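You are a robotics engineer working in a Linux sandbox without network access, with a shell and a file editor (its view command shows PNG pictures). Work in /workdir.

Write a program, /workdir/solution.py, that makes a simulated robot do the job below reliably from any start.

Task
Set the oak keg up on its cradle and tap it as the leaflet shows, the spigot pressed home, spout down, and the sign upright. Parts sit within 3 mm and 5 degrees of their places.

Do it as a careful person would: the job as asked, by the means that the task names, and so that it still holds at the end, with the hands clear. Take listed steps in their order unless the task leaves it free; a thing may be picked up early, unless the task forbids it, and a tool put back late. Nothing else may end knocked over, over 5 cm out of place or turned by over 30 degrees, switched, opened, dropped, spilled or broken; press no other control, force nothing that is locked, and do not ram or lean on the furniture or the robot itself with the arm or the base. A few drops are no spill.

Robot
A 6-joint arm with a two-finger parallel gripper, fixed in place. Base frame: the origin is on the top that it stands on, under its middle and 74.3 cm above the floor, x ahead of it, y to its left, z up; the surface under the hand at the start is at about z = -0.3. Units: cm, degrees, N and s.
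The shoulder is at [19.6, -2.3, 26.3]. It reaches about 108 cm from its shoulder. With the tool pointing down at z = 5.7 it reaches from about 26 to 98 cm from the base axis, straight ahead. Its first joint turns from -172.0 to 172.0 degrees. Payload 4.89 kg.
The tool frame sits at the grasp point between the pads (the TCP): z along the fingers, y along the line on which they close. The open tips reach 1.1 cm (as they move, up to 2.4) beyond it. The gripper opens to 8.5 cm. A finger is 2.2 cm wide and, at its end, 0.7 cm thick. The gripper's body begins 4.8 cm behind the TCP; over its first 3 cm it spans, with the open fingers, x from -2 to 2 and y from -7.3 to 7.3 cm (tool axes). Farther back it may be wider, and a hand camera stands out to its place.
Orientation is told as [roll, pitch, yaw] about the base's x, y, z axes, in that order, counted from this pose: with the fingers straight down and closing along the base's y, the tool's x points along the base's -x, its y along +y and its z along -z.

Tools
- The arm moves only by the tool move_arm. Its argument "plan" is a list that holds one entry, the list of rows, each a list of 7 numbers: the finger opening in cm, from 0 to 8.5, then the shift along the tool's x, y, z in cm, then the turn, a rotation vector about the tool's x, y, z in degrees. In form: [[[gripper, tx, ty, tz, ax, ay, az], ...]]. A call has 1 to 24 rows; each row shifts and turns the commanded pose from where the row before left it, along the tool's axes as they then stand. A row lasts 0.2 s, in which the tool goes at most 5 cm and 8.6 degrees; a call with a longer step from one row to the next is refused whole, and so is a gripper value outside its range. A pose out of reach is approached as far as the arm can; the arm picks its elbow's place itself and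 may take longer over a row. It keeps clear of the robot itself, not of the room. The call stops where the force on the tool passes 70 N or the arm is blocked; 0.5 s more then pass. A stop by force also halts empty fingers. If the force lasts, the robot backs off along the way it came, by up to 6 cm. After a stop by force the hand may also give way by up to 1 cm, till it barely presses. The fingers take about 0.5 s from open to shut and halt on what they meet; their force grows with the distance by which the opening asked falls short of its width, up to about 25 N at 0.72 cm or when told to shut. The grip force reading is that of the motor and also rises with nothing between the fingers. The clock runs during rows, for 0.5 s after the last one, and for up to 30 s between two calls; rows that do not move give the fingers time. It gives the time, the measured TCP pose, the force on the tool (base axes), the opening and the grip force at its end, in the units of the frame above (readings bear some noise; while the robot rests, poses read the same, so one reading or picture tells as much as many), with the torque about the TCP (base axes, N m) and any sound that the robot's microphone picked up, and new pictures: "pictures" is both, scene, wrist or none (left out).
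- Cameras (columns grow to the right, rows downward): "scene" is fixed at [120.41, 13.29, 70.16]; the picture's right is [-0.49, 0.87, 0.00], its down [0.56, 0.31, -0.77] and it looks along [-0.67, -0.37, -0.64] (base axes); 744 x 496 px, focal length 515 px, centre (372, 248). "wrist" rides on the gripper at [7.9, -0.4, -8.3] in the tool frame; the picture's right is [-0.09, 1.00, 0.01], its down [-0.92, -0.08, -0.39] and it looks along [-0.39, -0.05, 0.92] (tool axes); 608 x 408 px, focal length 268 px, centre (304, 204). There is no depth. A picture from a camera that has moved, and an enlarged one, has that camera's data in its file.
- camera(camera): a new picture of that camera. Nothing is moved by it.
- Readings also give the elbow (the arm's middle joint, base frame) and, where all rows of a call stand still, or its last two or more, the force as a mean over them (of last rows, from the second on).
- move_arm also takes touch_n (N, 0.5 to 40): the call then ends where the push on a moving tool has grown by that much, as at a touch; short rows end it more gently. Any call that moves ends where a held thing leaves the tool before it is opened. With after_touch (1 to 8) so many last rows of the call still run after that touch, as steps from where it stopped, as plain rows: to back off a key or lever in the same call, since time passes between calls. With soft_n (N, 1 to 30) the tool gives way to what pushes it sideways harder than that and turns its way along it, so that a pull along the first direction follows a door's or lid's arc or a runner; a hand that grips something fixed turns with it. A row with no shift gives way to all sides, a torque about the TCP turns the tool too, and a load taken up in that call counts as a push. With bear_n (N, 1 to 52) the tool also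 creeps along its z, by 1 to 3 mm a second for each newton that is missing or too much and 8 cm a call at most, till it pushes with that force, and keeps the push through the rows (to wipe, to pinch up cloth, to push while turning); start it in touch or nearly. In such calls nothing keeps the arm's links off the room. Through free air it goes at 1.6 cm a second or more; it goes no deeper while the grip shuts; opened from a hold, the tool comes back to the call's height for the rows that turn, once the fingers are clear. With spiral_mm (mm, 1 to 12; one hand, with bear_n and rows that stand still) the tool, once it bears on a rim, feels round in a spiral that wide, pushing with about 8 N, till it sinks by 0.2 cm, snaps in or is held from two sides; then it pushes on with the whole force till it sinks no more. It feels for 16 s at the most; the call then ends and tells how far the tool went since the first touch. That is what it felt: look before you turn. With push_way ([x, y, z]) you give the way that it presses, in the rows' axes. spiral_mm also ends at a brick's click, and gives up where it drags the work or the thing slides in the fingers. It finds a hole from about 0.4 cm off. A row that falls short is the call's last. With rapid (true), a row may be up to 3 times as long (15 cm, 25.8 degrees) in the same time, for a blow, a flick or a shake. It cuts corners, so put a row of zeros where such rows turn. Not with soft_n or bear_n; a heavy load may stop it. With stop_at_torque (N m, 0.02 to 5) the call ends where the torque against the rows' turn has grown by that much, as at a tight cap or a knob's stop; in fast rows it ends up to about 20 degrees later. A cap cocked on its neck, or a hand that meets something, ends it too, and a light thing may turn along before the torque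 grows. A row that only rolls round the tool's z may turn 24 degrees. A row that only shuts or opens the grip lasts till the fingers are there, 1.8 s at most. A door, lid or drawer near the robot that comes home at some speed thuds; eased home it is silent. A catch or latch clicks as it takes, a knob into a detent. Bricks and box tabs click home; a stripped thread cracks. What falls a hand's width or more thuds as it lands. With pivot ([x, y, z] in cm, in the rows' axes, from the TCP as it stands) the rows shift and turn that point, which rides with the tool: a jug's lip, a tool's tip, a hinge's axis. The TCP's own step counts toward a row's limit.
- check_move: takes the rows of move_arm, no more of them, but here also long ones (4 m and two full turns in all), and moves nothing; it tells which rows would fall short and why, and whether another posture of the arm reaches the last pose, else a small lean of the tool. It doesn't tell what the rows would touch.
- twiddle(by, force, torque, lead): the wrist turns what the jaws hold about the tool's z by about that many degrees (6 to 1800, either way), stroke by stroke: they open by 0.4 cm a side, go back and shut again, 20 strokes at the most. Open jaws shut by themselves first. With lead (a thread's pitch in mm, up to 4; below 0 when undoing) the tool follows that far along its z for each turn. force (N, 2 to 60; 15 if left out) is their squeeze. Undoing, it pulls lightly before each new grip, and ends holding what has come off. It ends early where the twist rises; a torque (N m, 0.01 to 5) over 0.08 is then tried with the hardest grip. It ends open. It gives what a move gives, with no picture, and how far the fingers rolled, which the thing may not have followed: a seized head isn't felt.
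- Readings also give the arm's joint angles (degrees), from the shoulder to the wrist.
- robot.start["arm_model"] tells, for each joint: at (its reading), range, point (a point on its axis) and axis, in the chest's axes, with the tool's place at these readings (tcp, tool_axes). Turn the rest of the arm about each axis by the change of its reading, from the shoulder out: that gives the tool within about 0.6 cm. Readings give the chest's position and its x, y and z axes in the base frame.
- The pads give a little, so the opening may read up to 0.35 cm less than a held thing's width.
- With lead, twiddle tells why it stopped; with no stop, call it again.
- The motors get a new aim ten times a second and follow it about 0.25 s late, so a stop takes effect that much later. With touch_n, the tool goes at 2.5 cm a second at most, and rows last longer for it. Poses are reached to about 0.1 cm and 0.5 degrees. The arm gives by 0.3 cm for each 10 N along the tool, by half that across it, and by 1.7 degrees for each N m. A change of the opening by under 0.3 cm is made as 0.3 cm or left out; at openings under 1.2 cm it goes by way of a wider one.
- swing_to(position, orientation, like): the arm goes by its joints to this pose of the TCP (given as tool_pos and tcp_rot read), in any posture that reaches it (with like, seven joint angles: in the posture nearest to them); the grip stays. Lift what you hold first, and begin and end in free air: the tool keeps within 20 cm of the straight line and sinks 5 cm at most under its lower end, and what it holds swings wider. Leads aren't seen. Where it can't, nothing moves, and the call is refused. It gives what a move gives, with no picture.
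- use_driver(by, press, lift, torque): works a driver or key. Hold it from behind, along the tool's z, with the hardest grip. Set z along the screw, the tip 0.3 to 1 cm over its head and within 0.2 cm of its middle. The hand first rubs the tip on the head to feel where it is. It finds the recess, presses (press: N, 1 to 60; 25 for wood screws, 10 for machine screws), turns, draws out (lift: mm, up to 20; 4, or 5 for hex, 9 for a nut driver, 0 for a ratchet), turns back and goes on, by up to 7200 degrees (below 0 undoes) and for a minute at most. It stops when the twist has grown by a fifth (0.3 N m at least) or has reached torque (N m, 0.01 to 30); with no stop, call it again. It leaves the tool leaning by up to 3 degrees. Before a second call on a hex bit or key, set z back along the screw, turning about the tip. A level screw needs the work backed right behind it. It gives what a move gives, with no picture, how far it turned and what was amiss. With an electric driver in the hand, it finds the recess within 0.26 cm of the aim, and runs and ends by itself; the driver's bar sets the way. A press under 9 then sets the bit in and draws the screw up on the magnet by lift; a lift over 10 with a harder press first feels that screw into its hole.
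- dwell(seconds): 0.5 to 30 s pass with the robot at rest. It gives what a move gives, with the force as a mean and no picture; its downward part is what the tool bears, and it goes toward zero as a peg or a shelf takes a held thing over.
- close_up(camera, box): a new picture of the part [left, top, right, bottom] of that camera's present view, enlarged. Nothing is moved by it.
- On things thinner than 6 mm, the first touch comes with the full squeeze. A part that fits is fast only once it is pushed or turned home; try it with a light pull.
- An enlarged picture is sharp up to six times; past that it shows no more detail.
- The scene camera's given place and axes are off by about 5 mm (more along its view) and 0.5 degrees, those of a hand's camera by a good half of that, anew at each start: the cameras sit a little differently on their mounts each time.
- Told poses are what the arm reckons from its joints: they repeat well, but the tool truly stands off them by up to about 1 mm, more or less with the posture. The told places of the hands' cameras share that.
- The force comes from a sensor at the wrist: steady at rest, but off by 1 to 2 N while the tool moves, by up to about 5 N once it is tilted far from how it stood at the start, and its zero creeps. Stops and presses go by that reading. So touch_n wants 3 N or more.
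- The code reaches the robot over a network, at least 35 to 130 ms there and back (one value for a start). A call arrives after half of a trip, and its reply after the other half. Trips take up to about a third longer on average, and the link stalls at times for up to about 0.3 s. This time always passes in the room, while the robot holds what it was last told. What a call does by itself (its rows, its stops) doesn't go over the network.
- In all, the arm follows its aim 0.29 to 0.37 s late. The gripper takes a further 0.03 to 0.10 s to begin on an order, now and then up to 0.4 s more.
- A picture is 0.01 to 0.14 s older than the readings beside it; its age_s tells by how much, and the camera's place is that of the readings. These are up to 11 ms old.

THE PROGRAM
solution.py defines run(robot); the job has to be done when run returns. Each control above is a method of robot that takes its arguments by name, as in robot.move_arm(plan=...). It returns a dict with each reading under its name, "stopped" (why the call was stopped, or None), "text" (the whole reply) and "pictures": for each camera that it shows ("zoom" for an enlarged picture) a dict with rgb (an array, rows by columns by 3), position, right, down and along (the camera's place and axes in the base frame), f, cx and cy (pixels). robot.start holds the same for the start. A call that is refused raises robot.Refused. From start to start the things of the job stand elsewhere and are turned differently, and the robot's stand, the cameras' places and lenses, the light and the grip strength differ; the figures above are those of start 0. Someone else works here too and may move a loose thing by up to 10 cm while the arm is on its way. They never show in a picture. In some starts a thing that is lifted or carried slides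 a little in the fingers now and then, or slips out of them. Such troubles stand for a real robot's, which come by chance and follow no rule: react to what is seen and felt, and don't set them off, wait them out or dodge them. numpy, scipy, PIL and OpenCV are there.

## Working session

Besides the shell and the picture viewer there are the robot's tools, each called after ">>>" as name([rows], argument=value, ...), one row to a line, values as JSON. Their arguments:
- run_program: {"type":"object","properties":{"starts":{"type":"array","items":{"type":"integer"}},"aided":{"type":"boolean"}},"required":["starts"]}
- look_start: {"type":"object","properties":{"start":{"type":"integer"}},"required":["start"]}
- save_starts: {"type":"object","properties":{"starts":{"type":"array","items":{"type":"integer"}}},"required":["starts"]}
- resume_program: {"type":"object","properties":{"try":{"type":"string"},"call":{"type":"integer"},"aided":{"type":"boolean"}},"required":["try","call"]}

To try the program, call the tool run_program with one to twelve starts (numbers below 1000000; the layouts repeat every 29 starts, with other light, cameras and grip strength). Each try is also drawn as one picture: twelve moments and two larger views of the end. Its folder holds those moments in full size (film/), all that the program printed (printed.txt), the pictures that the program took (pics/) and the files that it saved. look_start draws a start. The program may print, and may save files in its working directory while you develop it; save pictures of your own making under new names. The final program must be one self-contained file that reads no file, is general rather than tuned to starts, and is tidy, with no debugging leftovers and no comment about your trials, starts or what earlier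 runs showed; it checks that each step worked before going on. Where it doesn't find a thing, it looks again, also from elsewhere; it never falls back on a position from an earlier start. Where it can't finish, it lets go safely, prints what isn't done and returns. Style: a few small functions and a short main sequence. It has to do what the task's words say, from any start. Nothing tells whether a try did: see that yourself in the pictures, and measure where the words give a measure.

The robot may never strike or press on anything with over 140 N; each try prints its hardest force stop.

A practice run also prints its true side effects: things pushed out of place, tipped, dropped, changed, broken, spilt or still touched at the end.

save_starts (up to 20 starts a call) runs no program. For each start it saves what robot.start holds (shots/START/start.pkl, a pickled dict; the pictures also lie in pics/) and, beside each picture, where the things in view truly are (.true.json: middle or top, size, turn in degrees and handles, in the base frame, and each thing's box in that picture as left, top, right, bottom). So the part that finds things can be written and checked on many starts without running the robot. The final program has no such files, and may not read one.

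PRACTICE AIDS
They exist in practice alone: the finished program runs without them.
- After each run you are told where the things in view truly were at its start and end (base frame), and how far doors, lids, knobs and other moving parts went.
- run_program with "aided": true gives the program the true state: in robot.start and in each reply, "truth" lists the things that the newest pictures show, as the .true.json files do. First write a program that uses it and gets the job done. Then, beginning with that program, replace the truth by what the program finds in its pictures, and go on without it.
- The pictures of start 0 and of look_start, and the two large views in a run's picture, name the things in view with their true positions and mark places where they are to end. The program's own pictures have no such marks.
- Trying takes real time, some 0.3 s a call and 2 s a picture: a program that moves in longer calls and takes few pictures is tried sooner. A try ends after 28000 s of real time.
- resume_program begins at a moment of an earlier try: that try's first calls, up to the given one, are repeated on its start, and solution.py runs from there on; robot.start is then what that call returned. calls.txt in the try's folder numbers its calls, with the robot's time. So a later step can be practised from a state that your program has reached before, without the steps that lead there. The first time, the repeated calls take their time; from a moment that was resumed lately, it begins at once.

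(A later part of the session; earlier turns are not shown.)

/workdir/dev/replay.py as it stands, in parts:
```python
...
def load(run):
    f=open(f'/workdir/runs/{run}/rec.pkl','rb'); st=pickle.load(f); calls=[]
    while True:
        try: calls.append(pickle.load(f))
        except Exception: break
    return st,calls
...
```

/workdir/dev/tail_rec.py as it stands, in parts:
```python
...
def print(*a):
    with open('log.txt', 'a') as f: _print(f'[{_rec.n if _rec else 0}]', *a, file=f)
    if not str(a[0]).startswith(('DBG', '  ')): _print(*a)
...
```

```bash
cd /workdir && cat src/80_handling.py; cat dev/ed.py; cat S; cat L
```

```text
# ---------------------------------------------------------------- handling things

def notice_moved(bench, view, thing):
    """Mark the loose things round a thing that the view should show and doesn't."""
    for other in bench.loose():
        screen = bench.bodies(other)
        if 0 < norm(other.middle - thing.middle) < 22 and view.sees(other.body.corners, screen).mean() > 0.7:
            other.known = fit_pose(other.shape, [view], other.pose, RESTING, 0.3, screen)[1] > 0.3 / max(thing.tries, 1) ** 0.5
            print('DBG   neighbour', other.name, round(fit_pose(other.shape, [view], other.pose, RESTING, 0.3, screen)[1], 2))
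            if not other.known:
                raise Trouble(f'the {other.name} is not where it was')


def grasp(bench, thing, hold, take):
    """Shut the fingers on a thing, after a last look at it from close by."""
    arm, planned = bench.arm, thing.pose
    arm.opening = take.opening
    if not bench.approach(take.posture, take.away, take.tool, take.hover):
        raise Trouble(f'there is no way to the {thing.name}')
    notice_moved(bench, arm.look(), thing)
    pose, agreed = refit(thing.shape, [arm.look(thing.body.corners)], planned, UNMOVED, bench.bodies(thing))
    print('DBG before', thing.name, offset(planned, pose).round(2), round(agreed, 2), 'lean', round(180 - tilt(take.tool)), 'cost', round(hold.cost), round(take.cost))
    if agreed < DOUBTFUL or norm(apply(pose - planned, thing.shape.corners), axis=1).max() > 0.5:
        thing.pose, thing.known = pose if agreed > SURE else planned, False
        raise Trouble(f'the {thing.name} is not where it was')
    tool = bench.unsunk(thing, pose) @ inv(planned) @ take.tool
    touched = arm.slide_to(tool, 0.5, touch_n=5)
    if not touched or norm((tool - arm.tool)[:3, 3]) < 0.25:
        arm.set_opening(0)
    print('DBG grip', arm.width, round(hold.grip.width, 2), arm.force, touched)
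    if abs(arm.width - hold.grip.width) > 0.35:
        arm.set_opening(take.opening)
        arm.slide_to(take.away, 1.5)
        thing.known = False
        raise Trouble(f'the fingers did not get the {thing.name}')
    held = inv(arm.tool) @ tool @ hold.pose
    bench.held, bench.hold, bench.held_width = thing, shift(y=-(held @ hold.grip.frame)[1, 3]) @ held, arm.width


def measure_hold(bench, view, enough=1.0):
    """Correct how the thing sits in the hand, by the hand camera's view and one from the scene camera,
    unless the first agrees well enough as it is; tell whether they show it there."""
    thing, tool, screen = bench.held, bench.arm.tool, bench.bodies()
    guess, pads = tool @ bench.hold, tool @ shift(z=tip_reach(bench.arm.width) - 0.7)
    bench.hold_agreed = before = agreement(thing.shape, [view], [guess], screen)
    if before > max(enough, DOUBTFUL):
        return True
    from_afar = bench.arm.look(apply(guess, thing.shape.corners), 'scene')
    from_afar.doubt = bench.scene_doubt
    near = fit_pose(thing.shape, [view, from_afar], guess, IN_HAND, 0.35, screen, pads)
    far = refit(thing.shape, [view, from_afar], guess, IN_HAND, screen, pads)
    fits = [(pose, both, agreement(thing.shape, [view], [pose], screen)) for pose, both in (near, far)]
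    pose, both, after = max(fits, key=lambda fit: fit[2] - 0.2 * norm(apply(fit[0] - guess, thing.shape.middle)))
    print('DBG hold', (offset(guess, pose)).round(2), round(before, 2), round(both, 2), round(after, 2))
    if (pose - guess)[2, 3] > 0.15 and after < before + 0.08:       # nothing slides upward by itself
        return before > DOUBTFUL
    if max(both, after) > DOUBTFUL:
        bench.hold, bench.hold_agreed = inv(tool) @ pose, after
    return max(both, after) > DOUBTFUL


def let_down(bench):
    """Lower the held thing onto whatever is under it, let go and draw back."""
    arm = bench.arm
    arm.slide_to(shift(z=bench.level - arm.aim[2, 3]) @ arm.aim, 0.3, touch_n=4)
    arm.set_opening(arm.width + 1.5)
    bench.lose_held()
    arm.slide_to(arm.aim @ shift(z=-5), 0.5, touch_n=6)


def work_loose(bench):
    """Begin to lift a thing with a round shank, and twist it to and fro for as long as it sticks."""
    arm, pivot = bench.arm, shift(*bench.held.middle)
    zero = arm.feel()
    for _ in range(8):
        if all((zero - arm.feel(0.22 * UP))[2] < 7 for _ in range(2)):
            return
        print('DBG stuck', arm.force - zero)
        arm.follow([pivot @ turn(z=25 * np.sin(a)) @ inv(pivot) @ arm.aim for a in np.linspace(0, 2 * np.pi, 22)])
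        bench.check_hold()


def lift(bench):
    arm, thing = bench.arm, bench.held
    if thing.name in ('handle', 'peg'):
        work_loose(bench)
    arm.slide_to(shift(z=1 + HOVER) @ arm.aim, 0.7)
    bench.check_hold()
    if not measure_hold(bench, arm.look(apply(arm.tool @ bench.hold, thing.shape.corners))):
        let_down(bench)
        raise Trouble(f'the {thing.name} did not sit in the hand as it should')


def carry(bench, place):
    """Bring the held thing close to a place; return the stance there, or None where there is no way."""
    there = stance_at(bench, bench.held, place, bench.hold, bench.arm.width, bench.obstacles(), -0.1)
    return there if there and bench.approach(there.posture, there.hover, there.tool, there.away) else None


def line_up(bench, place, goal, gap):
    """See the held thing and its place in one picture, and bring it to the gap before that; return the goal, corrected."""
    arm, thing, base, close = bench.arm, bench.held, place.base, gap < 0.5
    view = arm.look(np.r_[apply(arm.tool @ bench.hold, thing.shape.corners), apply(place.goal, thing.shape.corners)])
    if not measure_hold(bench, view, bench.hold_agreed - 0.08 if close else 1):      # close up, their edges mingle
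        raise Trouble(f'the {thing.name} does not sit in the hand as it should')
    screen = bench.bodies(base) + thing.shape.moved(arm.tool @ bench.hold)
    mark = place.mark.moved(scale=bench.scale) if place.mark else base.shape
    pose, agreed = fit_pose(mark, [view], base.pose, [0.06, 0.06, 0.05, 0.1, 0.1, 0.2], 0.2, screen)
    print('DBG base', offset(base.pose, pose).round(2), round(agreed, 2))
    goal = thing.likeness(pose @ place.seat if agreed > 0.3 else goal, arm.tool @ bench.hold)
    if clearance(joints_for(goal @ inv(bench.hold), np.sign(arm.joints[4])), arm.width, bench.obstacles()) < -0.25:
        raise Trouble(f'the {thing.name} has slid too far in the fingers')
    tool = shift(*-(place.entry + gap) * place.way) @ goal @ inv(bench.hold)
    if not arm.slide_to(tool, 0.5, touch_n=4) and close:
        arm.settle_at(tool)
    bench.check_hold()
    print('DBG over', offset(goal, arm.tool @ bench.hold).round(2), arm.force)
    return goal


def missing(bench, place, goal):
    """How far the held thing has yet to go in."""
    return (goal - bench.arm.tool @ bench.hold)[:3, 3] @ place.way


def lower_in(bench, place, goal, zero):
    """Lower the thing till it touches, and feel round for the opening if that is early; tell whether it is in."""
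    arm = bench.arm
    for _ in range(2):
        if missing(bench, place, goal) > 0.12 and (zero - arm.force) @ place.way < 3:
            arm.slide_to(shift(*(missing(bench, place, goal) + 0.5) * place.way) @ arm.aim, 0.15, touch_n=4)
            print('DBG down', offset(goal, arm.tool @ bench.hold).round(2), arm.force)
    if 0.3 < missing(bench, place, goal) < place.entry + 0.35 and place.push:
        if leeway(arm.joints).min() < 2.5:      # the robot's own search needs play in the joints
            return feel_in(bench, place, goal, zero)
        arm.follow([arm.aim] * 2, bear_n=place.push, spiral_mm=3, push_way=(place.way @ arm.aim[:3, :3]).tolist())
        print('DBG spiral', offset(goal, arm.tool @ bench.hold).round(2), arm.force)
    return missing(bench, place, goal) < 0.35 or not place.entry


def feel_in(bench, place, goal, zero):
    """Enter in small steps till the thing snaps in or bears on its seat; tell whether it is in.
    On the rim it tries spots ever further round the goal; deeper in it gives way to the sideward push."""
    arm, way = bench.arm, place.way
    free_till, friction = (place.entry - 0.2, 7) if place.push > TIGHT else (0.35, 1.3)
    dodge, step, jams, spots, arm.heard = [], 0.2 * way, 0, 0, ''
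    for _ in range(45):
        force = arm.feel(*dodge, step) - zero
        bench.check_hold()
        against, left, dodge = -force @ way, missing(bench, place, goal), []
        jammed = against > friction and left > free_till
        print('DBG step', offset(goal, arm.tool @ bench.hold).round(2)[:3], (force @ goal[:3, :3]).round(1), 'JAM' * int(jammed))
        if 'snap' in arm.heard or against > place.push and not jammed or left < (-1.2 if place.mark else -0.4):
            return 'snap' in arm.heard or not place.mark
        if jammed:
            jams += 1
            aside = 0.07 * (force + against * way) / norm(force + against * way)
            if place.entry - left < (0.12 if jams < 3 else 0.35):
                spots += 1
                spot = 0.08 * spots ** 0.5 * (turn(*137.5 * spots * way) @ goal)[:3, 0]
                aside = spot + (goal - arm.tool @ bench.hold)[:3, 3] - left * way
            dodge = [-max(0.2, 0.05 * against) * way, aside]
        if spots > 9 or jams - spots > 5:
            break
        step = 0.2 * (way - KEG_DIP * UP * (place.mark is not None and left < 0))
    return False


def draw_keg_home(bench, place):
    """The push on the spigot slides the keg along its cradle: draw it back by the spigot."""
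    for _ in range(2):
        back = missing(bench, place, place.base.place.goal @ place.seat) - 0.05
        if back < -0.06:
            print('DBG pull', back)
            bench.arm.feel(back * place.way + KEG_DIP * max(-back - 0.2, 0) * UP)


def insert(bench, place):
    """Set the held thing into its place, aiming anew where it does not go in."""
    arm, enter = bench.arm, lower_in if place.base is bench.board else feel_in
    for _ in range(3 if place.base is bench.board else 1):
        zero = arm.feel()
        goal = line_up(bench, place, place.goal, 0.7)
        clear = arm.aim
        entered = enter(bench, place, line_up(bench, place, goal, 0.3), zero)
        bench.check_hold()
        if entered:
            return
        arm.slide_to(shift(*-1.5 * place.way) @ clear, 0.5)
    for doubted in bench.loose() if place.base is bench.board else [place.base]:
        doubted.known = False
    raise Trouble(f'the {bench.held.name} did not go in')


def release(bench, there):
    """Ease the push, let go and draw back."""
    arm, thing = bench.arm, bench.held
    if norm(arm.force) > 7:
        arm.follow([arm.tool] * 2)
    for one in bench.riders(thing) + [thing]:
        one.pose = arm.tool @ bench.hold @ inv(thing.pose) @ one.pose
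    bench.held = None
    arm.set_opening(there.opening)
    arm.slide_to(arm.aim @ inv(there.tool) @ there.away, 1.5)


def put(bench, places):
    """Carry the held thing to the first of the places that can be reached, set it in, and see how it sits."""
    thing, keg = bench.held, bench.named('keg')[0]
    for place in places:
        there = carry(bench, place)
        if there:
            insert(bench, place)
            if place.mark:
                draw_keg_home(bench, place)
            release(bench, there)
            inspect(bench, thing, bench.riders(thing) if place.base is bench.board else dict.fromkeys([keg, place.base]))
            print('DBG inspected', thing.name, offset(thing.likeness(place.goal, thing.pose), thing.pose).round(2))
            return
    raise Trouble(f'there is no way to put the {thing.name} there')


def free_hand(bench):
    """Put what is still in the hand on a free spot, or else straight down."""
    if bench.held:
        with suppress(Trouble):
            put(bench, stops(bench, bench.held))
    if bench.held:
        let_down(bench)


def press_home(bench, thing):
    """Press a tight part that has stuck short of its seat with the shut fingers."""
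    arm = bench.arm
    on_top = shift(z=thing.shape.corners[:, 2].max() + tip_reach(0)) @ DOWN
    there = stance_at(bench, thing, Place(thing, np.eye(4)), inv(on_top), 0, bench.obstacles(thing))
    arm.opening, thing.pressed = 0, True
    if not there or not bench.travel(there.hover, there.posture):
        raise Trouble(f'there is no way to press the {thing.name}')
    arm.slide_to(there.tool, 0.3, touch_n=4)
    arm.follow([arm.aim] * 12, bear_n=48)
    arm.slide_to(there.away, 1.0)
    inspect(bench, thing, [thing.place.base])


def move(bench, thing, places):
    """Take a thing to one of the places or one stop nearer to them; tell whether there is a grip for that."""
    thing.pose = bench.unsunk(thing, thing.pose)
    planner = Planner(bench, thing)
    plan = planner.next_move([planner.here] if far_over(thing) else places)
    if plan:
        hold, take, place = plan
        hold.cost += 15         # a further try will differ
        grasp(bench, thing, hold, take)
        bench.arm.follow([roll @ bench.arm.aim for roll in righting(thing)])
        if place is planner.here:
            let_down(bench)
        else:
            lift(bench)
            put(bench, [place])
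    return bool(plan)


def sub(f,a,b,n=1):
    f='/workdir/src/'+f if not f.startswith(('/','dev')) else f
    s=open(f).read(); assert a in s,(f,a); open(f,'w').write(s.replace(a,b) if n==0 else s.replace(a,b,n))
def between(f,a,b,new):
    f='/workdir/src/'+f; s=open(f).read(); i=s.index(a); j=s.index(b,i+1) if b else len(s); open(f,'w').write(s[:i]+new+s[j:])
#!/bin/bash
# S runprefix: short summary of each log
for d in $(ls -d /workdir/runs/${1}*); do echo "## $(basename $d)"; python3 - $d <<'P'
import sys,re
out=[]; fs=[]; hs=[]
for l in open(sys.argv[1]+'/log.txt'):
    l=re.sub(r'  +',' ',l.rstrip()).replace('[ ','[').replace(' ]',']'); m=re.match(r'\[(\d+)\] (.*)',l)
    if not m: out.append(l[:150]); continue
    n,t=m.groups()
    if t.startswith('DBG found'): w=re.match(r'DBG found (\w+) \[(\S+).*?\] (\S+)',t); fs.append(w[1][:3]+t.split()[4][1:])
    elif t.startswith('DBG tumbled'): fs.append('t'+t.split()[3][1:])
    elif t.startswith('DBG opening'): fs.append('o'+t.split()[2][1:4])
    elif t.startswith('DBG hold'): hs.append(float(t.split()[-2]))
    elif t.startswith('DBG ===='): w=t.split(); out.append(f'{n}:{w[2]}' + (t[t.index('['):] if '[' in t and float(w[4])<2 else ''))
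    elif t.startswith('DBG final'):
        v=list(map(float,t[t.index('[')+1:t.index(']')].split()))
        if v[1]>0.2 or v[2]>2.5 or 'False' in t: out.append(t[4:])
    elif 'JAM' in t: out.append('J')
    elif t.startswith('DBG spiral'): out.append('spiral')
    elif t.startswith('DBG pull'): out.append('pull'+t[8:14])
    elif 'SOUND' in t: out.append('<'+t.split(': ')[1]+'>')
    elif 'STOP' in t:
        if 'sank' not in t: out.append(f'\n  {n} '+t[:70])
    elif not t.startswith('DBG'): out.append(f'\n  {n} '+t[:150])
print(' '.join(fs),'| hold min',min(hs,default=0)); print(' '.join(out))
P
done
#!/bin/bash
# L [run-glob]: show a log (default newest)
d=$(ls -dt /workdir/runs/${1:-}* | head -1); sed 's/DBG //; s/  */ /g; s/\[ /[/g; s/ \]/]/g' $d/log.txt | cut -c1-${W:-140}
```

```bash
cd /workdir && echo '{"most":1700}' > dev/cfg.json && ls -d runs/064* && ./L 064_start2908 | head -60; ls runs/064_start2908 | head -20; head -50 runs/064_start2908/calls.txt | cut -c1-200
```

```text
runs/064_start2904
runs/064_start2906
runs/064_start2908
runs/064_start2914
[25] calib 6 [0.228 0.113 0.312 0.305 0.001 0.068 -0.232 0.655 -0.308 0.118 -0.253] 9.40396096497309 0.9663573259085982
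[31] leaflet 2 0.73 0.97 [62.9 -4.6 12.1]
[37] leaflet 4 0.68 0.96 [62.9 -4.9 12.4]
[48] leaflet 7 0.59 0.97 [63. -4.6 12.1]
[96] neck 0.83 0.75
[96] found keg [2] 0.83 [31.28 16.68 7.26] 1.4
[100] opening 0.7058823529411765
[107] calib 8 [-0.111 0.017 -0.161 0.35 0.015 -0.035 0.123 0.162 -0.03 0.331 -0.6] 15.157738357584826 0.9813340338432495
[113] found rack [2] 0.77 [48.39 -28.63 0.92] 0.6
[119] found rail [2] 0.92 [65.56 -40.74 1.39] 0.5
[125] found rail [2] 0.93 [19.39 -32.56 1.46] 0.5
[131] found saddle [2] 0.83 [29.5 -48.39 2.28] 0.5
[137] found saddle [2] 0.83 [39.89 -29.38 2.07] 0.4
[143] found stand [2] 0.87 [48.18 -45.25 0.23] 0.8
[149] found spigot [2] 0.37 [48.19 -44.72 1.39] 4.7
[149] tumbled spigot 0.29 [47.89 -44.94 0.85] 14.4
[155] found sign [4] 0.91 [48.17 -45.26 2.58] 0.5
[162] found dish [2] 0.93 [45.05 6.99 0.64] 0.5
[165] opening 0.803921568627451
[172] found bung [2] 0.95 [9.84 38.14 0.74] 1.3
[179] found peg [2] 0.93 [46.84 -51.75 1.22] 0.6
[185] found handle [2] 0.89 [53.93 -33.15 1.52] 0.1
[186] scene [0.6 0.06 0.39 0.2 -0.14 -0.8] 0.99 [0. 0.]
[210] found spigot [3] 0.86 [50.03 -22.92 2.65] 3.5
[210] ==== rail [-0.94 48.43 58.84]
[214] neighbour handle 0.6
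[215] before rail [0.02 0.18 -0.17 0.03 -0. 0.05] 0.87 lean 10 cost 19 0
[217] grip 1.4 1.37 [-0.34 -0.18 1.1] None
[220] hold [0.06 0.09 -0.22 -0.17 -0.3 0.6] 0.49 0.67 0.77
[227] hold [-0.04 0.01 -0.66 0.51 0.46 0.27] 0.53 0.88 0.81
[227] base [-0.18 0.12 -0.03 -0.24 -0.07 0.06] 0.85
[228] over [0.01 -0.02 1.53 -0.22 0.12 0.2] [-0.4 0.1 0.9]
[229] base [-0.18 0.13 -0.04 -0.24 -0.09 0.05] 0.84
[230] over [0. -0.05 1.14 -0.2 0.02 0.21] [0.4 0.4 1.]
[232] down [-0.01 -0.08 0.69 -0.2 0.02 0.21] [-2.2 1.4 5.4]
[233] step [-0.01 -0.05 0.67] [-1.1 1. 7.4] JAM
[234] step [-0.02 -0.04 0.71] [-0. -0.3 -0.4] 
[235] step [-0.07 -0.03 0.55] [-0.4 0.5 5.1] JAM
[236] step [-0.11 -0.01 0.52] [-0. 0.4 0.9] 
[237] step [-0.1 0. 0.44] [0.5 0.3 4.5] JAM
[238] step [0.01 0.07 0.41] [0. -0.7 3.6] JAM
[239] step [0.03 0.07 0.38] [-0. -0.4 0.9] 
[240] step [0. 0.04 0.27] [0.4 0.1 4.4] 
[241] step [0.03 0.04 0.23] [-1.7 0.6 11.] 
[248] register [-0.3 0.03 -0.05 0. 0. 0.01] 0.88
[252] register [0.05 0.26 0.12 0. 0. 0.04] 0.93
[252] seen rail [-0.2 -0.18 0.05 0.07 2.3 -0.15] 0.85
[252] inspected rail [-0.16 -0.01 0.26 -0.12 2.86 -0.01]
[252] ==== rail [0.26 0.27 2.87]
[257] before rail [-0.11 -0.05 0.01 -0.11 0.4 0.08] 0.88 lean 23 cost 25 0
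[259] grip 1.37 1.37 [0.03 1.75 1.32] None
[262] hold [0.01 0.03 -0.02 -1.34 0.5 0.07] 0.27 0.88 0.84
[268] hold [-0. 0.03 -0.02 0.01 0.05 0.03] 0.81 0.87 0.83
[268] base [0.03 0.05 0.01 -0.04 -0.13 0.06] 0.88
[269] over [0.01 -0.03 1.46 -0.01 -0.08 -0.24] [0.6 0.9 0.6]
[270] base [0.02 0.04 -0.01 -0.05 -0.11 0.07] 0.84
[271] over [0.01 -0. 1.07 0.1 -0.07 -0.21] [0.3 0. 0.6]
[273] down [0.05 -0.06 0.65 0. -0.07 -0.25] [0.2 0.6 1.]
[274] down [-0.07 -0.01 0.61 0.01 0.13 -0.25] [0.2 0.9 1.4]
[275] step [-0.07 -0.02 0.55] [1.9 -0.8 6.] JAM
calls.txt
film
film.png
log.txt
pics
printed.txt
rec.pkl
solution.py
state_1017_keg.pkl
state_1050_keg.pkl
state_1082_spigot.pkl
state_210_rail.pkl
state_252_rail.pkl
state_316_rail.pkl
state_376_saddle.pkl
state_419_saddle.pkl
state_461_dish.pkl
state_613_dish.pkl
state_659_keg.pkl
state_692_keg.pkl
1 0.3 s check_move
2 2.8 s move_arm
3 3.0 s camera
4 3.9 s check_move
5 8.5 s move_arm
6 8.6 s camera
7 9.3 s check_move
8 11.8 s move_arm
9 12.0 s close_up
10 12.6 s check_move
11 18.1 s move_arm
12 18.3 s close_up
13 18.9 s check_move
14 22.4 s move_arm
15 22.6 s close_up
16 23.2 s check_move
17 28.8 s move_arm
18 31.4 s move_arm
19 31.5 s close_up
20 32.1 s check_move
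21 37.6 s move_arm
22 37.8 s close_up
23 38.5 s check_move
24 41.8 s move_arm
25 41.9 s close_up
26 42.7 s check_move
27 47.6 s move_arm
28 47.7 s camera
29 48.1 s check_move
30 52.5 s move_arm
31 52.6 s camera
32 54.8 s check_move
33 59.4 s move_arm
34 59.5 s camera
35 59.9 s check_move
36 64.9 s move_arm
37 65.0 s camera
38 69.3 s check_move
39 74.9 s move_arm
40 77.6 s move_arm
41 77.8 s camera
42 78.2 s check_move
43 83.7 s move_arm
44 85.3 s move_arm
45 85.4 s camera
46 85.8 s check_move
47 90.9 s move_arm
48 91.0 s camera
49 100.3 s check_move
50 105.8 s move_arm
```

```bash
cd /workdir && cat dev/st.py dev/tail_rec.py; sed -n 1,80p src/40_vision.py
```

```text
# helpers: load a state dump with the current sol classes
import pickle, sys, glob, numpy as np
sys.path.insert(0,'/workdir/dev')
import sol
from sol import *
from replay import *
np.set_printoptions(precision=2,suppress=True,linewidth=200)
class U(pickle.Unpickler):
    def find_class(s,m,n):
        if hasattr(sol,n) and not m.startswith(('numpy','builtins')): return getattr(sol,n)
        return super().find_class(m,n)
def state(pat):
    b=state0(pat); b.__dict__.setdefault('barred',[]); return b
def state0(pat):
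    f=sorted(glob.glob('/workdir/runs/'+pat))[-1]; return U(open(f,'rb')).load()
def terms(joints,opening,obstacles,most=9):
    tool=tool_at(joints); points=apply(tool,hand_shape(round(opening,1)).skin); upper_arm,forearm,wrist=link_points(joints)
    apart=lambda a,b: norm(a[:,None]-b,axis=2).min()
    d=dict(lee=leeway(joints).min(),hand=obstacles.gap(points,most),arm=obstacles.gap(np.r_[forearm,wrist],most+5)-5,mount=MOUNTING.gap(upper_arm,most+6)-6,tr=TRUNK.gap(points,most),trw=TRUNK.gap(wrist,most+5)-5,uh=apart(upper_arm,points[::20])-8,uw=apart(upper_arm,wrist)-10,fh=apart(forearm,points[::20])-4.5)
    return {k:round(float(v),2) for k,v in d.items() if v<2.5}
def views_of(b,calls,n0,n1,base=0):
    V=[]
    for n in range(base+1,n1+1):
        nm,kw,r=calls[n-base-1]
        if nm=='move_arm': b.arm.reading=r
        if n>=n0 and r['pictures'] and kw.get('camera')=='wrist': V.append(b.arm.view(list(decode(r)['pictures'].values())[0]))
    return V

def draw(view,shape,poses,screen=Shape(),half=None,size=400):
    c=view.project(apply(poses[0],shape.middle)); h=(half or shape.radius*1.3)*view.focal/norm(view.pose[:3,3]-apply(poses[0],shape.middle)); k=size/(2*h)
    im=cv2.warpAffine(view.rgb,np.array([[k,0,k*(h-c[0]+.5)-.5],[0,k,k*(h-c[1]+.5)-.5]]),(size,size),flags=cv2.INTER_CUBIC)
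    for pose,col in zip(poses,[(0,255,255),(255,0,255),(255,255,0)]):
        for u in view.project(apply(pose,visible_edges(shape,view,pose,screen)[:,:3])): cv2.circle(im,tuple((((u-c+h)*k-.5)*16).astype(int).tolist()),12,col,-1,cv2.LINE_AA,4)
    return im


# ---- dev recorder
import pickle as _pk, time as _tm, traceback as _tb, os as _os
_run = run
class _Rec:
    def __init__(s, robot):
        s._r = robot; s.start = robot.start; s.Refused = robot.Refused; s.n = 0
        if s.start['time_s'] > 0: s.start = dict(_pk.load(open('/workdir/shots/0/start.pkl', 'rb')), time_s=s.start['time_s'])
        s.f = open('rec.pkl', 'wb'); _pk.dump(robot.start, s.f); s.busy = 0
    def __getattr__(s, name):
        def call(**kw):
            t = _tm.time(); r = getattr(s._r, name)(**kw); s.n += 1; s.busy += _tm.time() - t
            q = dict(r); q['pictures'] = {k: dict(p, rgb=cv2.imencode('.png', p['rgb'])[1]) for k, p in r.get('pictures', {}).items()}
            _pk.dump((name, kw, q), s.f)
            if r.get('stopped') and 'as much as was asked' not in r['stopped']: print(f'  STOP {r["stopped"]}')
            for k in r:
                if 'sound' in k or 'heard' in k: print(f'  SOUND {k}: {r[k]}')
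            return r
        return call
_print = print
_rec = None
def print(*a):
    with open('log.txt', 'a') as f: _print(f'[{_rec.n if _rec else 0}]', *a, file=f)
    if not str(a[0]).startswith(('DBG', '  ')): _print(*a)
def run(robot):
    global _rec
    np.set_printoptions(precision=3, suppress=True, linewidth=200); cv2.setNumThreads(1)
    _rec = _Rec(robot); t = _tm.time()
    try: _run(_rec)
    except _Done: pass
    except Exception: print(_tb.format_exc(-3))
    print('real %.0f s, robot %.0f s, cpu %.0f' % (_tm.time() - t, _rec.busy, _tm.process_time())); _rec.f.close()

# ---- dev: state dumps and resume
import json as _js
_cfg = _js.load(open('/workdir/dev/cfg.json'))
def _dump(bench, tag):
    a = bench.arm; r = a.robot; a.robot = None
    import sys; sys.modules.setdefault(Bench.__module__, type(sys)('m')).__dict__.update({k: globals()[k] for k in ('Bench', 'Arm', 'Thing', 'Shape', 'View', 'Grip', 'Place')})
    _pk.dump(bench, open(f'state_{_rec.n}_{tag}.pkl', 'wb')); a.robot = r
_survey, _advance = survey, advance
def survey(bench):
    if _rec.start['time_s'] > 0:
        import sys; sys.modules.setdefault(Bench.__module__, type(sys)('m')).__dict__.update({k: globals()[k] for k in ('Bench', 'Arm', 'Thing', 'Shape', 'View', 'Grip', 'Place')})
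        if 'states' in _cfg: _cfg['state'] = min(_cfg['states'], key=lambda f: norm(_pk.load(open(f, 'rb')).arm.tool[:3, 3] - _rec._r.start['tool_pos']))
        bench.__dict__.update(_pk.load(open(_cfg['state'], 'rb')).__dict__); bench.arm.robot = _rec; bench.arm.heard = ''
        _rec.n = int(_cfg['state'].split('_')[-2])
        for t in bench.things:
            if t.name != 'leaflet': t.__dict__.update({k: v for k, v in Thing(t.name, bench.scale).__dict__.items() if k not in t.__dict__ or k in ('shape', 'grips', 'rests')})
    else:
        _survey(bench)
class _Done(BaseException): pass
def advance(bench, part):
    for t in bench.things: t.views = []
    _dump(bench, part.name)
    if part.name == _cfg.get('stop') or _rec.n > _cfg.get('most', 900): raise _Done()
    print('DBG ====', part.name, part.known and np.round(part.place.miss(part), 2))
    _advance(bench, part)
if _cfg.get('patch'): exec(open(_cfg['patch']).read())
# ---------------------------------------------------------------- pictures

DOUBTFUL, LIKELY, SURE = 0.45, 0.58, 0.76      # agreements of a model with the pictures


def read(image, pixels):
    """The image's values at an array of pixels."""
    pixels = (pixels - 0.5).astype(np.float32)
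    return cv2.remap(image, pixels[..., 0], pixels[..., 1], cv2.INTER_LINEAR)


def squared_gradient(image, blur):
    """The colour gradient with its angle doubled, so that both signs of an edge count alike."""
    image = cv2.GaussianBlur(image, (0, 0), blur)
    gx, gy = (cv2.Scharr(image, -1, *order, scale=1 / 32) for order in ((1, 0), (0, 1)))
    total = np.ones((1, 3), np.float32)
    return np.dstack([cv2.transform(gx * gx - gy * gy, total), cv2.transform(2 * gx * gy, total)])


def doubled(normals):
    return np.stack([normals[..., 0] ** 2 - normals[..., 1] ** 2, 2 * normals[..., 0] * normals[..., 1]], -1)


def camera_pose(picture):
    axes = Rotation.from_matrix(np.c_[picture['right'], picture['down'], picture['along']])
    return shift(*picture['position']) @ turn(*axes.as_rotvec(degrees=True))


class View:
    """A picture, its camera, and what of the robot stood in it."""

    def __init__(self, picture, mount, robot_shape):
        self.rgb = picture['rgb']
        self.focal, self.centre = picture['f'], np.array([picture['cx'], picture['cy']])
        self.size = np.array(self.rgb.shape[1::-1])
        self.told = camera_pose(picture)
        self.pose = self.told @ mount
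        self.robot_shape = robot_shape
        self.doubt = 0.0            # how far aside all that it shows may be, against other views

    @property
    def tones(self):
        return 16 * np.sqrt(self.rgb.astype(np.float32) + 20)

    @cached_property
    def gradient(self):
        return squared_gradient(self.tones, 0.8)

    @cached_property
    def grain(self):
        return max(0.6, float(np.median(norm(self.gradient[::3, ::3], axis=2))) ** 0.5)

    def weights(self, screen):
        """How much each pixel tells about the bench: most straight down, nothing on the robot or on the screen."""
        free = np.zeros(self.size[::-1], np.uint8)
        free[2:-2, 2:-2] = 1
        for solid in self.robot_shape.solids + screen.solids:
            points = np.concatenate([share * solid + (1 - share) * solid[:48, None] for share in (0.2, 0.5)]).reshape(-1, 3)
            ahead = np.r_[solid, points][apply(inv(self.pose), np.r_[solid, points])[:, 2] > 1]
            if len(ahead) > 4:
                cv2.fillConvexPoly(free, cv2.convexHull(self.project(ahead).astype(np.int32)), 0)
        edges = screen.edges[self.covers(self.project(screen.edges[:, :3])), None]
        cv2.polylines(free, self.project(edges[..., :3] + [[-0.5], [0.5]] * edges[..., 3:]).astype(np.int32), False, 0)
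        rays = (grid(*map(np.arange, self.size)).swapaxes(0, 1) - self.centre) / self.focal
        steep = -(rays @ self.pose[2, :2] + self.pose[2, 2]) / np.sqrt(1 + (rays ** 2).sum(2))
        return (cv2.erode(free, np.ones((9, 9))) * np.maximum(steep - 0.35, 0) * 3).astype(np.float32)

    def project(self, points):
        points = (points - self.pose[:3, 3]) @ self.pose[:3, :3]
        return points[..., :2] / np.maximum(points[..., 2:], 0.01) * self.focal + self.centre

    def covers(self, pixels):
        return ((pixels > 4) & (pixels < self.size - 4)).all(-1)

    def sees(self, points, screen=Shape()):
        eye = self.pose[:3, 3]
        seen = self.covers(self.project(points))
        seen[seen] = ~self.robot_shape.hides(eye, points[seen], 0.06) & ~screen.hides(eye, points[seen], -0.02)
        return seen
```

```bash
cd /workdir && cat dev/replay.py && cat > tmp/c1.py <<'E'
from st import *
import sys
for run in ['064_start2908','064_start2914']:
    start,calls=load(run) if 'load' in globals() else None
    print(run, start['text'][:900])
    for n in range(1,32):
        nm,kw,r=calls[n-1]
        if nm=='check_move': continue
        p=list(r['pictures'].values())
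        print(n,nm,r.get('time_s'),r.get('tool_pos'),r.get('tcp_rot'),r.get('joint angles'),r.get('chest position'),r.get('chest axes'),[ (q['position'],q.get('age_s'),q['f']) for q in p])
E
./P tmp/c1.py
```

```text
import pickle, cv2, sys, numpy as np
sys.path.insert(0,'/workdir/dev')
def load(run):
    f=open(f'/workdir/runs/{run}/rec.pkl','rb'); st=pickle.load(f); calls=[]
    while True:
        try: calls.append(pickle.load(f))
        except Exception: break
    return st,calls
def decode(q):
    r=dict(q); r['pictures']={k:dict(p,rgb=cv2.imdecode(p['rgb'],1)) for k,p in q['pictures'].items()}; return r
class End(Exception): pass
class Fake:
    class Refused(Exception): pass
    def __init__(s,run): s.start,s.calls=load(run); s.n=0
    def __getattr__(s,name):
        def call(**kw):
            if s.n>=len(s.calls): raise End()
            nm,k,q=s.calls[s.n]; s.n+=1
            if nm!=name: raise End(f'call {s.n}: {name} instead of {nm}')
            return decode(q)
        return call
064_start2908 time_s: 0.0
tool_pos: [40.83, 25.39, 31.94]
tcp_rot: [-0.3, -0.1, 0.3]
wrist_force: [0.0, 0.0, 0.0]
torque: [0.0, 0.0, 0.0]
width: 8.51
finger_force: 0.0
joint angles: [18.2, -8.4, 0.0, 116.5, 108.1, 90.3, 17.8]
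elbow: [-0.1, -1.31, 68.29]
chest position: [0.01, 0.0, 26.3]
chest axes: [[1.0, 0.0, 0.0], [0.0, 1.0, 0.0], [0.0, 0.0, 1.0]]
2 move_arm 2.8 [40.87, 25.4, 33.02] [-0.3, -0.1, 0.3] [18.2, -8.8, 0.0, 115.3, 106.4, 90.3, 17.8] [0.01, 0.0, 26.3] [[1.0, 0.0, 0.0], [0.0, 1.0, 0.0], [0.0, 0.0, 1.0]] []
3 camera None None None None None None [(array([ 12.49, -80.35,  92.38]), 0.109, 530.3)]
5 move_arm 8.5 [37.12, -14.36, 35.26] [0.1, 0.2, -60.0] [-47.9, -23.9, 0.0, 122.2, 98.2, 89.9, 12.1] [0.01, 0.0, 26.3] [[1.0, 0.0, 0.0], [0.0, 1.0, 0.0], [0.0, 0.0, 1.0]] []
6 camera None None None None None None [(array([33.26, -7.23, 43.95]), 0.092, 294.6)]
8 move_arm 11.8 [34.69, -12.83, 34.23] [-0.2, -0.1, -60.0] [-49.2, -28.7, 0.0, 126.3, 97.6, 90.2, 10.8] [0.01, 0.0, 26.3] [[1.0, 0.0, 0.0], [0.0, 1.0, 0.0], [0.0, 0.0, 1.0]] []
9 close_up None None None None None None [(array([30.85, -5.69, 42.91]), 0.096, 478.9)]
11 move_arm 18.1 [27.2, -8.04, 34.23] [0.3, 0.1, -180.0] [-57.0, -46.7, 0.0, 132.4, 86.0, 90.1, 123.0] [0.01, 0.0, 26.3] [[1.0, 0.0, 0.0], [0.0, 1.0, 0.0], [0.0, 0.0, 1.0]] []
12 close_up None None None None None None [(array([35.26, -8.23, 42.93]), 0.105, 517.8)]
14 move_arm 22.4 [29.68, -28.95, 35.89] [-32.0, 17.1, 175.4] [-85.6, -6.1, 0.0, 107.8, 70.7, 70.8, 88.7] [0.01, 0.0, 26.3] [[1.0, 0.0, 0.0], [0.0, 1.0, 0.0], [0.0, 0.0, 1.0]] []
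15 close_up None None None None None None [(array([ 34.9 , -34.19,  45.19]), 0.079, 579.8)]
17 move_arm 28.8 [25.9, 2.23, 40.99] [-11.5, 2.3, -33.2] [-20.0, -42.0, 0.0, 120.7, 73.8, 100.7, 13.5] [0.01, 0.0, 26.3] [[1.0, 0.0, 0.0], [0.0, 1.0, 0.0], [0.0, 0.0, 1.0]] []
18 move_arm 31.4 [21.71, 4.81, 41.86] [-18.1, 0.1, 0.2] [-4.0, -50.4, 0.0, 123.7, 74.7, 108.0, -4.5] [0.01, 0.0, 26.3] [[1.0, 0.0, 0.0], [0.0, 1.0, 0.0], [0.0, 0.0, 1.0]] []
19 close_up None None None None None None [(array([13.62,  7.69, 50.03]), 0.108, 675.4)]
21 move_arm 37.6 [42.53, 17.04, 33.99] [32.1, 17.0, 125.0] [19.1, 5.7, 0.0, 99.4, 76.3, 112.5, -95.1] [0.01, 0.0, 26.3] [[1.0, 0.0, 0.0], [0.0, 1.0, 0.0], [0.0, 0.0, 1.0]] []
22 close_up None None None None None None [(array([49.34, 14.95, 43.5 ]), 0.108, 518.2)]
24 move_arm 41.8 [43.63, -3.27, 35.13] [18.1, 0.0, 90.0] [-21.3, -6.5, 0.0, 107.5, 84.1, 96.5, -110.4] [0.01, 0.0, 26.3] [[1.0, 0.0, 0.0], [0.0, 1.0, 0.0], [0.0, 0.0, 1.0]] []
25 close_up None None None None None None [(array([ 46.13, -11.36,  43.48]), 0.109, 534.8)]
27 move_arm 47.6 [38.82, 11.07, 51.34] [-9.3, -15.3, 1.4] [3.1, -29.3, 0.0, 106.9, 92.6, 99.8, 1.6] [0.01, 0.0, 26.3] [[1.0, 0.0, 0.0], [0.0, 1.0, 0.0], [0.0, 0.0, 1.0]] []
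28 camera None None None None None None [(array([28.7 , 12.43, 57.44]), 0.087, 294.6)]
30 move_arm 52.5 [44.65, -24.42, 52.63] [-15.6, -8.7, 61.1] [-57.7, -15.2, 0.0, 95.4, 90.0, 75.1, -116.3] [0.01, 0.0, 26.3] [[1.0, 0.0, 0.0], [0.0, 1.0, 0.0], [0.0, 0.0, 1.0]] []
31 camera None None None None None None [(array([ 37.95, -31.3 ,  59.6 ]), 0.108, 294.6)]
064_start2914 time_s: 0.0
tool_pos: [26.09, -52.46, 27.39]
tcp_rot: [0.0, 0.0, 0.0]
wrist_force: [0.0, 0.0, 0.0]
torque: [0.0, 0.0, 0.0]
width: 8.51
finger_force: 0.0
joint angles: [-82.8, 12.1, 0.0, 102.5, 114.5, 90.0, -82.9]
elbow: [7.78, -8.7, 67.9]
chest position: [-0.01, 0.0, 26.29]
chest axes: [[1.0, 0.0001, 0.0], [-0.0001, 1.0, 0.0], [0.0, 0.0, 1.0]]
2 move_arm 2.8 [26.11, -52.47, 32.97] [0.0, 0.0, 0.0] [-82.8, 9.4, 0.0, 96.9, 106.4, 90.0, -82.9] [-0.01, 0.0, 26.29] [[1.0, 0.0, 0.0], [0.0, 1.0, 0.0], [0.0, 0.0, 1.0]] []
3 camera None None None None None None [(array([114.39,  27.16,  75.21]), 0.09, 607.3)]
5 move_arm 8.4 [55.52, -18.23, 35.16] [-0.1, -0.1, 59.9] [-35.0, 3.9, 0.0, 99.9, 103.9, 89.9, -94.9] [-0.01, 0.0, 26.29] [[1.0, 0.0, 0.0], [0.0, 1.0, 0.0], [0.0, 0.0, 1.0]] []
6 camera None None None None None None [(array([ 52.16, -25.06,  43.83]), 0.017, 320.0)]
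8 move_arm 13.7 [57.49, -22.48, 34.19] [0.0, 0.0, -30.0] [-37.4, 9.0, 0.0, 95.6, 104.6, 90.0, -7.4] [-0.01, 0.0, 26.29] [[1.0, 0.0, 0.0], [0.0, 1.0, 0.0], [0.0, 0.0, 1.0]] []
9 close_up None None None None None None [(array([ 50.66, -19.17,  42.9 ]), 0.035, 480.0)]
11 move_arm 20.0 [49.4, -23.48, 34.19] [0.0, 0.2, -150.0] [-44.3, -0.5, 0.0, 105.9, 105.4, 89.8, 105.7] [-0.01, 0.0, 26.29] [[1.0, 0.0, 0.0], [0.0, 1.0, 0.0], [0.0, 0.0, 1.0]] []
12 close_up None None None None None None [(array([ 55.67, -19.24,  42.89]), 0.016, 483.6)]
14 move_arm 24.3 [41.65, -33.62, 37.91] [-19.7, 30.6, 174.8] [-76.7, -3.9, 0.0, 107.4, 91.8, 55.8, 99.4] [-0.01, 0.0, 26.29] [[1.0, 0.0, 0.0], [0.0, 1.0, 0.0], [0.0, 0.0, 1.0]] []
15 close_up None None None None None None [(array([ 43.7 , -36.25,  49.  ]), 0.028, 694.5)]
17 move_arm 30.6 [35.15, -10.7, 40.16] [15.7, -8.7, -61.2] [-59.9, -42.4, 0.0, 126.6, 93.3, 74.5, 1.4] [-0.01, 0.0, 26.29] [[1.0, 0.0, 0.0], [0.0, 1.0, 0.0], [0.0, 0.0, 1.0]] []
18 close_up None None None None None None [(array([28.43, -4.45, 47.15]), 0.045, 613.0)]
20 move_arm 36.9 [63.43, 2.19, 34.56] [16.3, 30.2, 87.1] [0.1, 23.5, 0.0, 77.1, 80.3, 117.8, -77.5] [-0.01, 0.0, 26.29] [[1.0, 0.0001, 0.0], [-0.0001, 1.0, 0.0], [0.0, 0.0, 1.0]] []
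21 move_arm 38.6 [64.89, 4.35, 33.47] [20.1, 30.6, 95.5] [2.8, 26.6, 0.0, 74.6, 79.5, 119.6, -81.3] [-0.01, 0.0, 26.29] [[1.0, 0.0, 0.0], [0.0, 1.0, 0.0], [0.0, 0.0, 1.0]] []
22 close_up None None None None None None [(array([68.59,  2.22, 44.19]), 0.031, 627.6)]
24 move_arm 42.9 [61.79, -23.17, 34.01] [15.7, 8.8, 91.2] [-29.2, 21.3, 0.0, 79.4, 91.2, 105.3, -117.9] [-0.01, 0.0, 26.29] [[1.0, 0.0, 0.0], [0.0, 1.0, 0.0], [0.0, 0.0, 1.0]] []
25 close_up None None None None None None [(array([ 64.77, -29.31,  43.28]), 0.03, 541.8)]
27 move_arm 47.0 [74.73, -23.47, 48.15] [20.0, 30.6, 95.5] [-18.4, 41.1, 0.0, 32.8, 65.5, 125.2, -105.7] [-0.01, 0.0, 26.29] [[1.0, 0.0, 0.0], [0.0, 1.0, 0.0], [0.0, 0.0, 1.0]] []
28 camera None None None None None None [(array([ 78.47, -25.56,  58.87]), 0.045, 320.0)]
30 move_arm 53.0 [39.21, -32.06, 53.25] [-18.0, 0.0, -30.1] [-52.0, -7.6, 0.0, 87.8, 87.1, 106.7, -22.9] [-0.01, 0.0, 26.29] [[1.0, 0.0, 0.0], [0.0, 1.0, 0.0], [0.0, 0.0, 1.0]] []
31 camera None None None None None None [(array([ 33.72, -26.39,  61.7 ]), 0.015, 320.0)]
```

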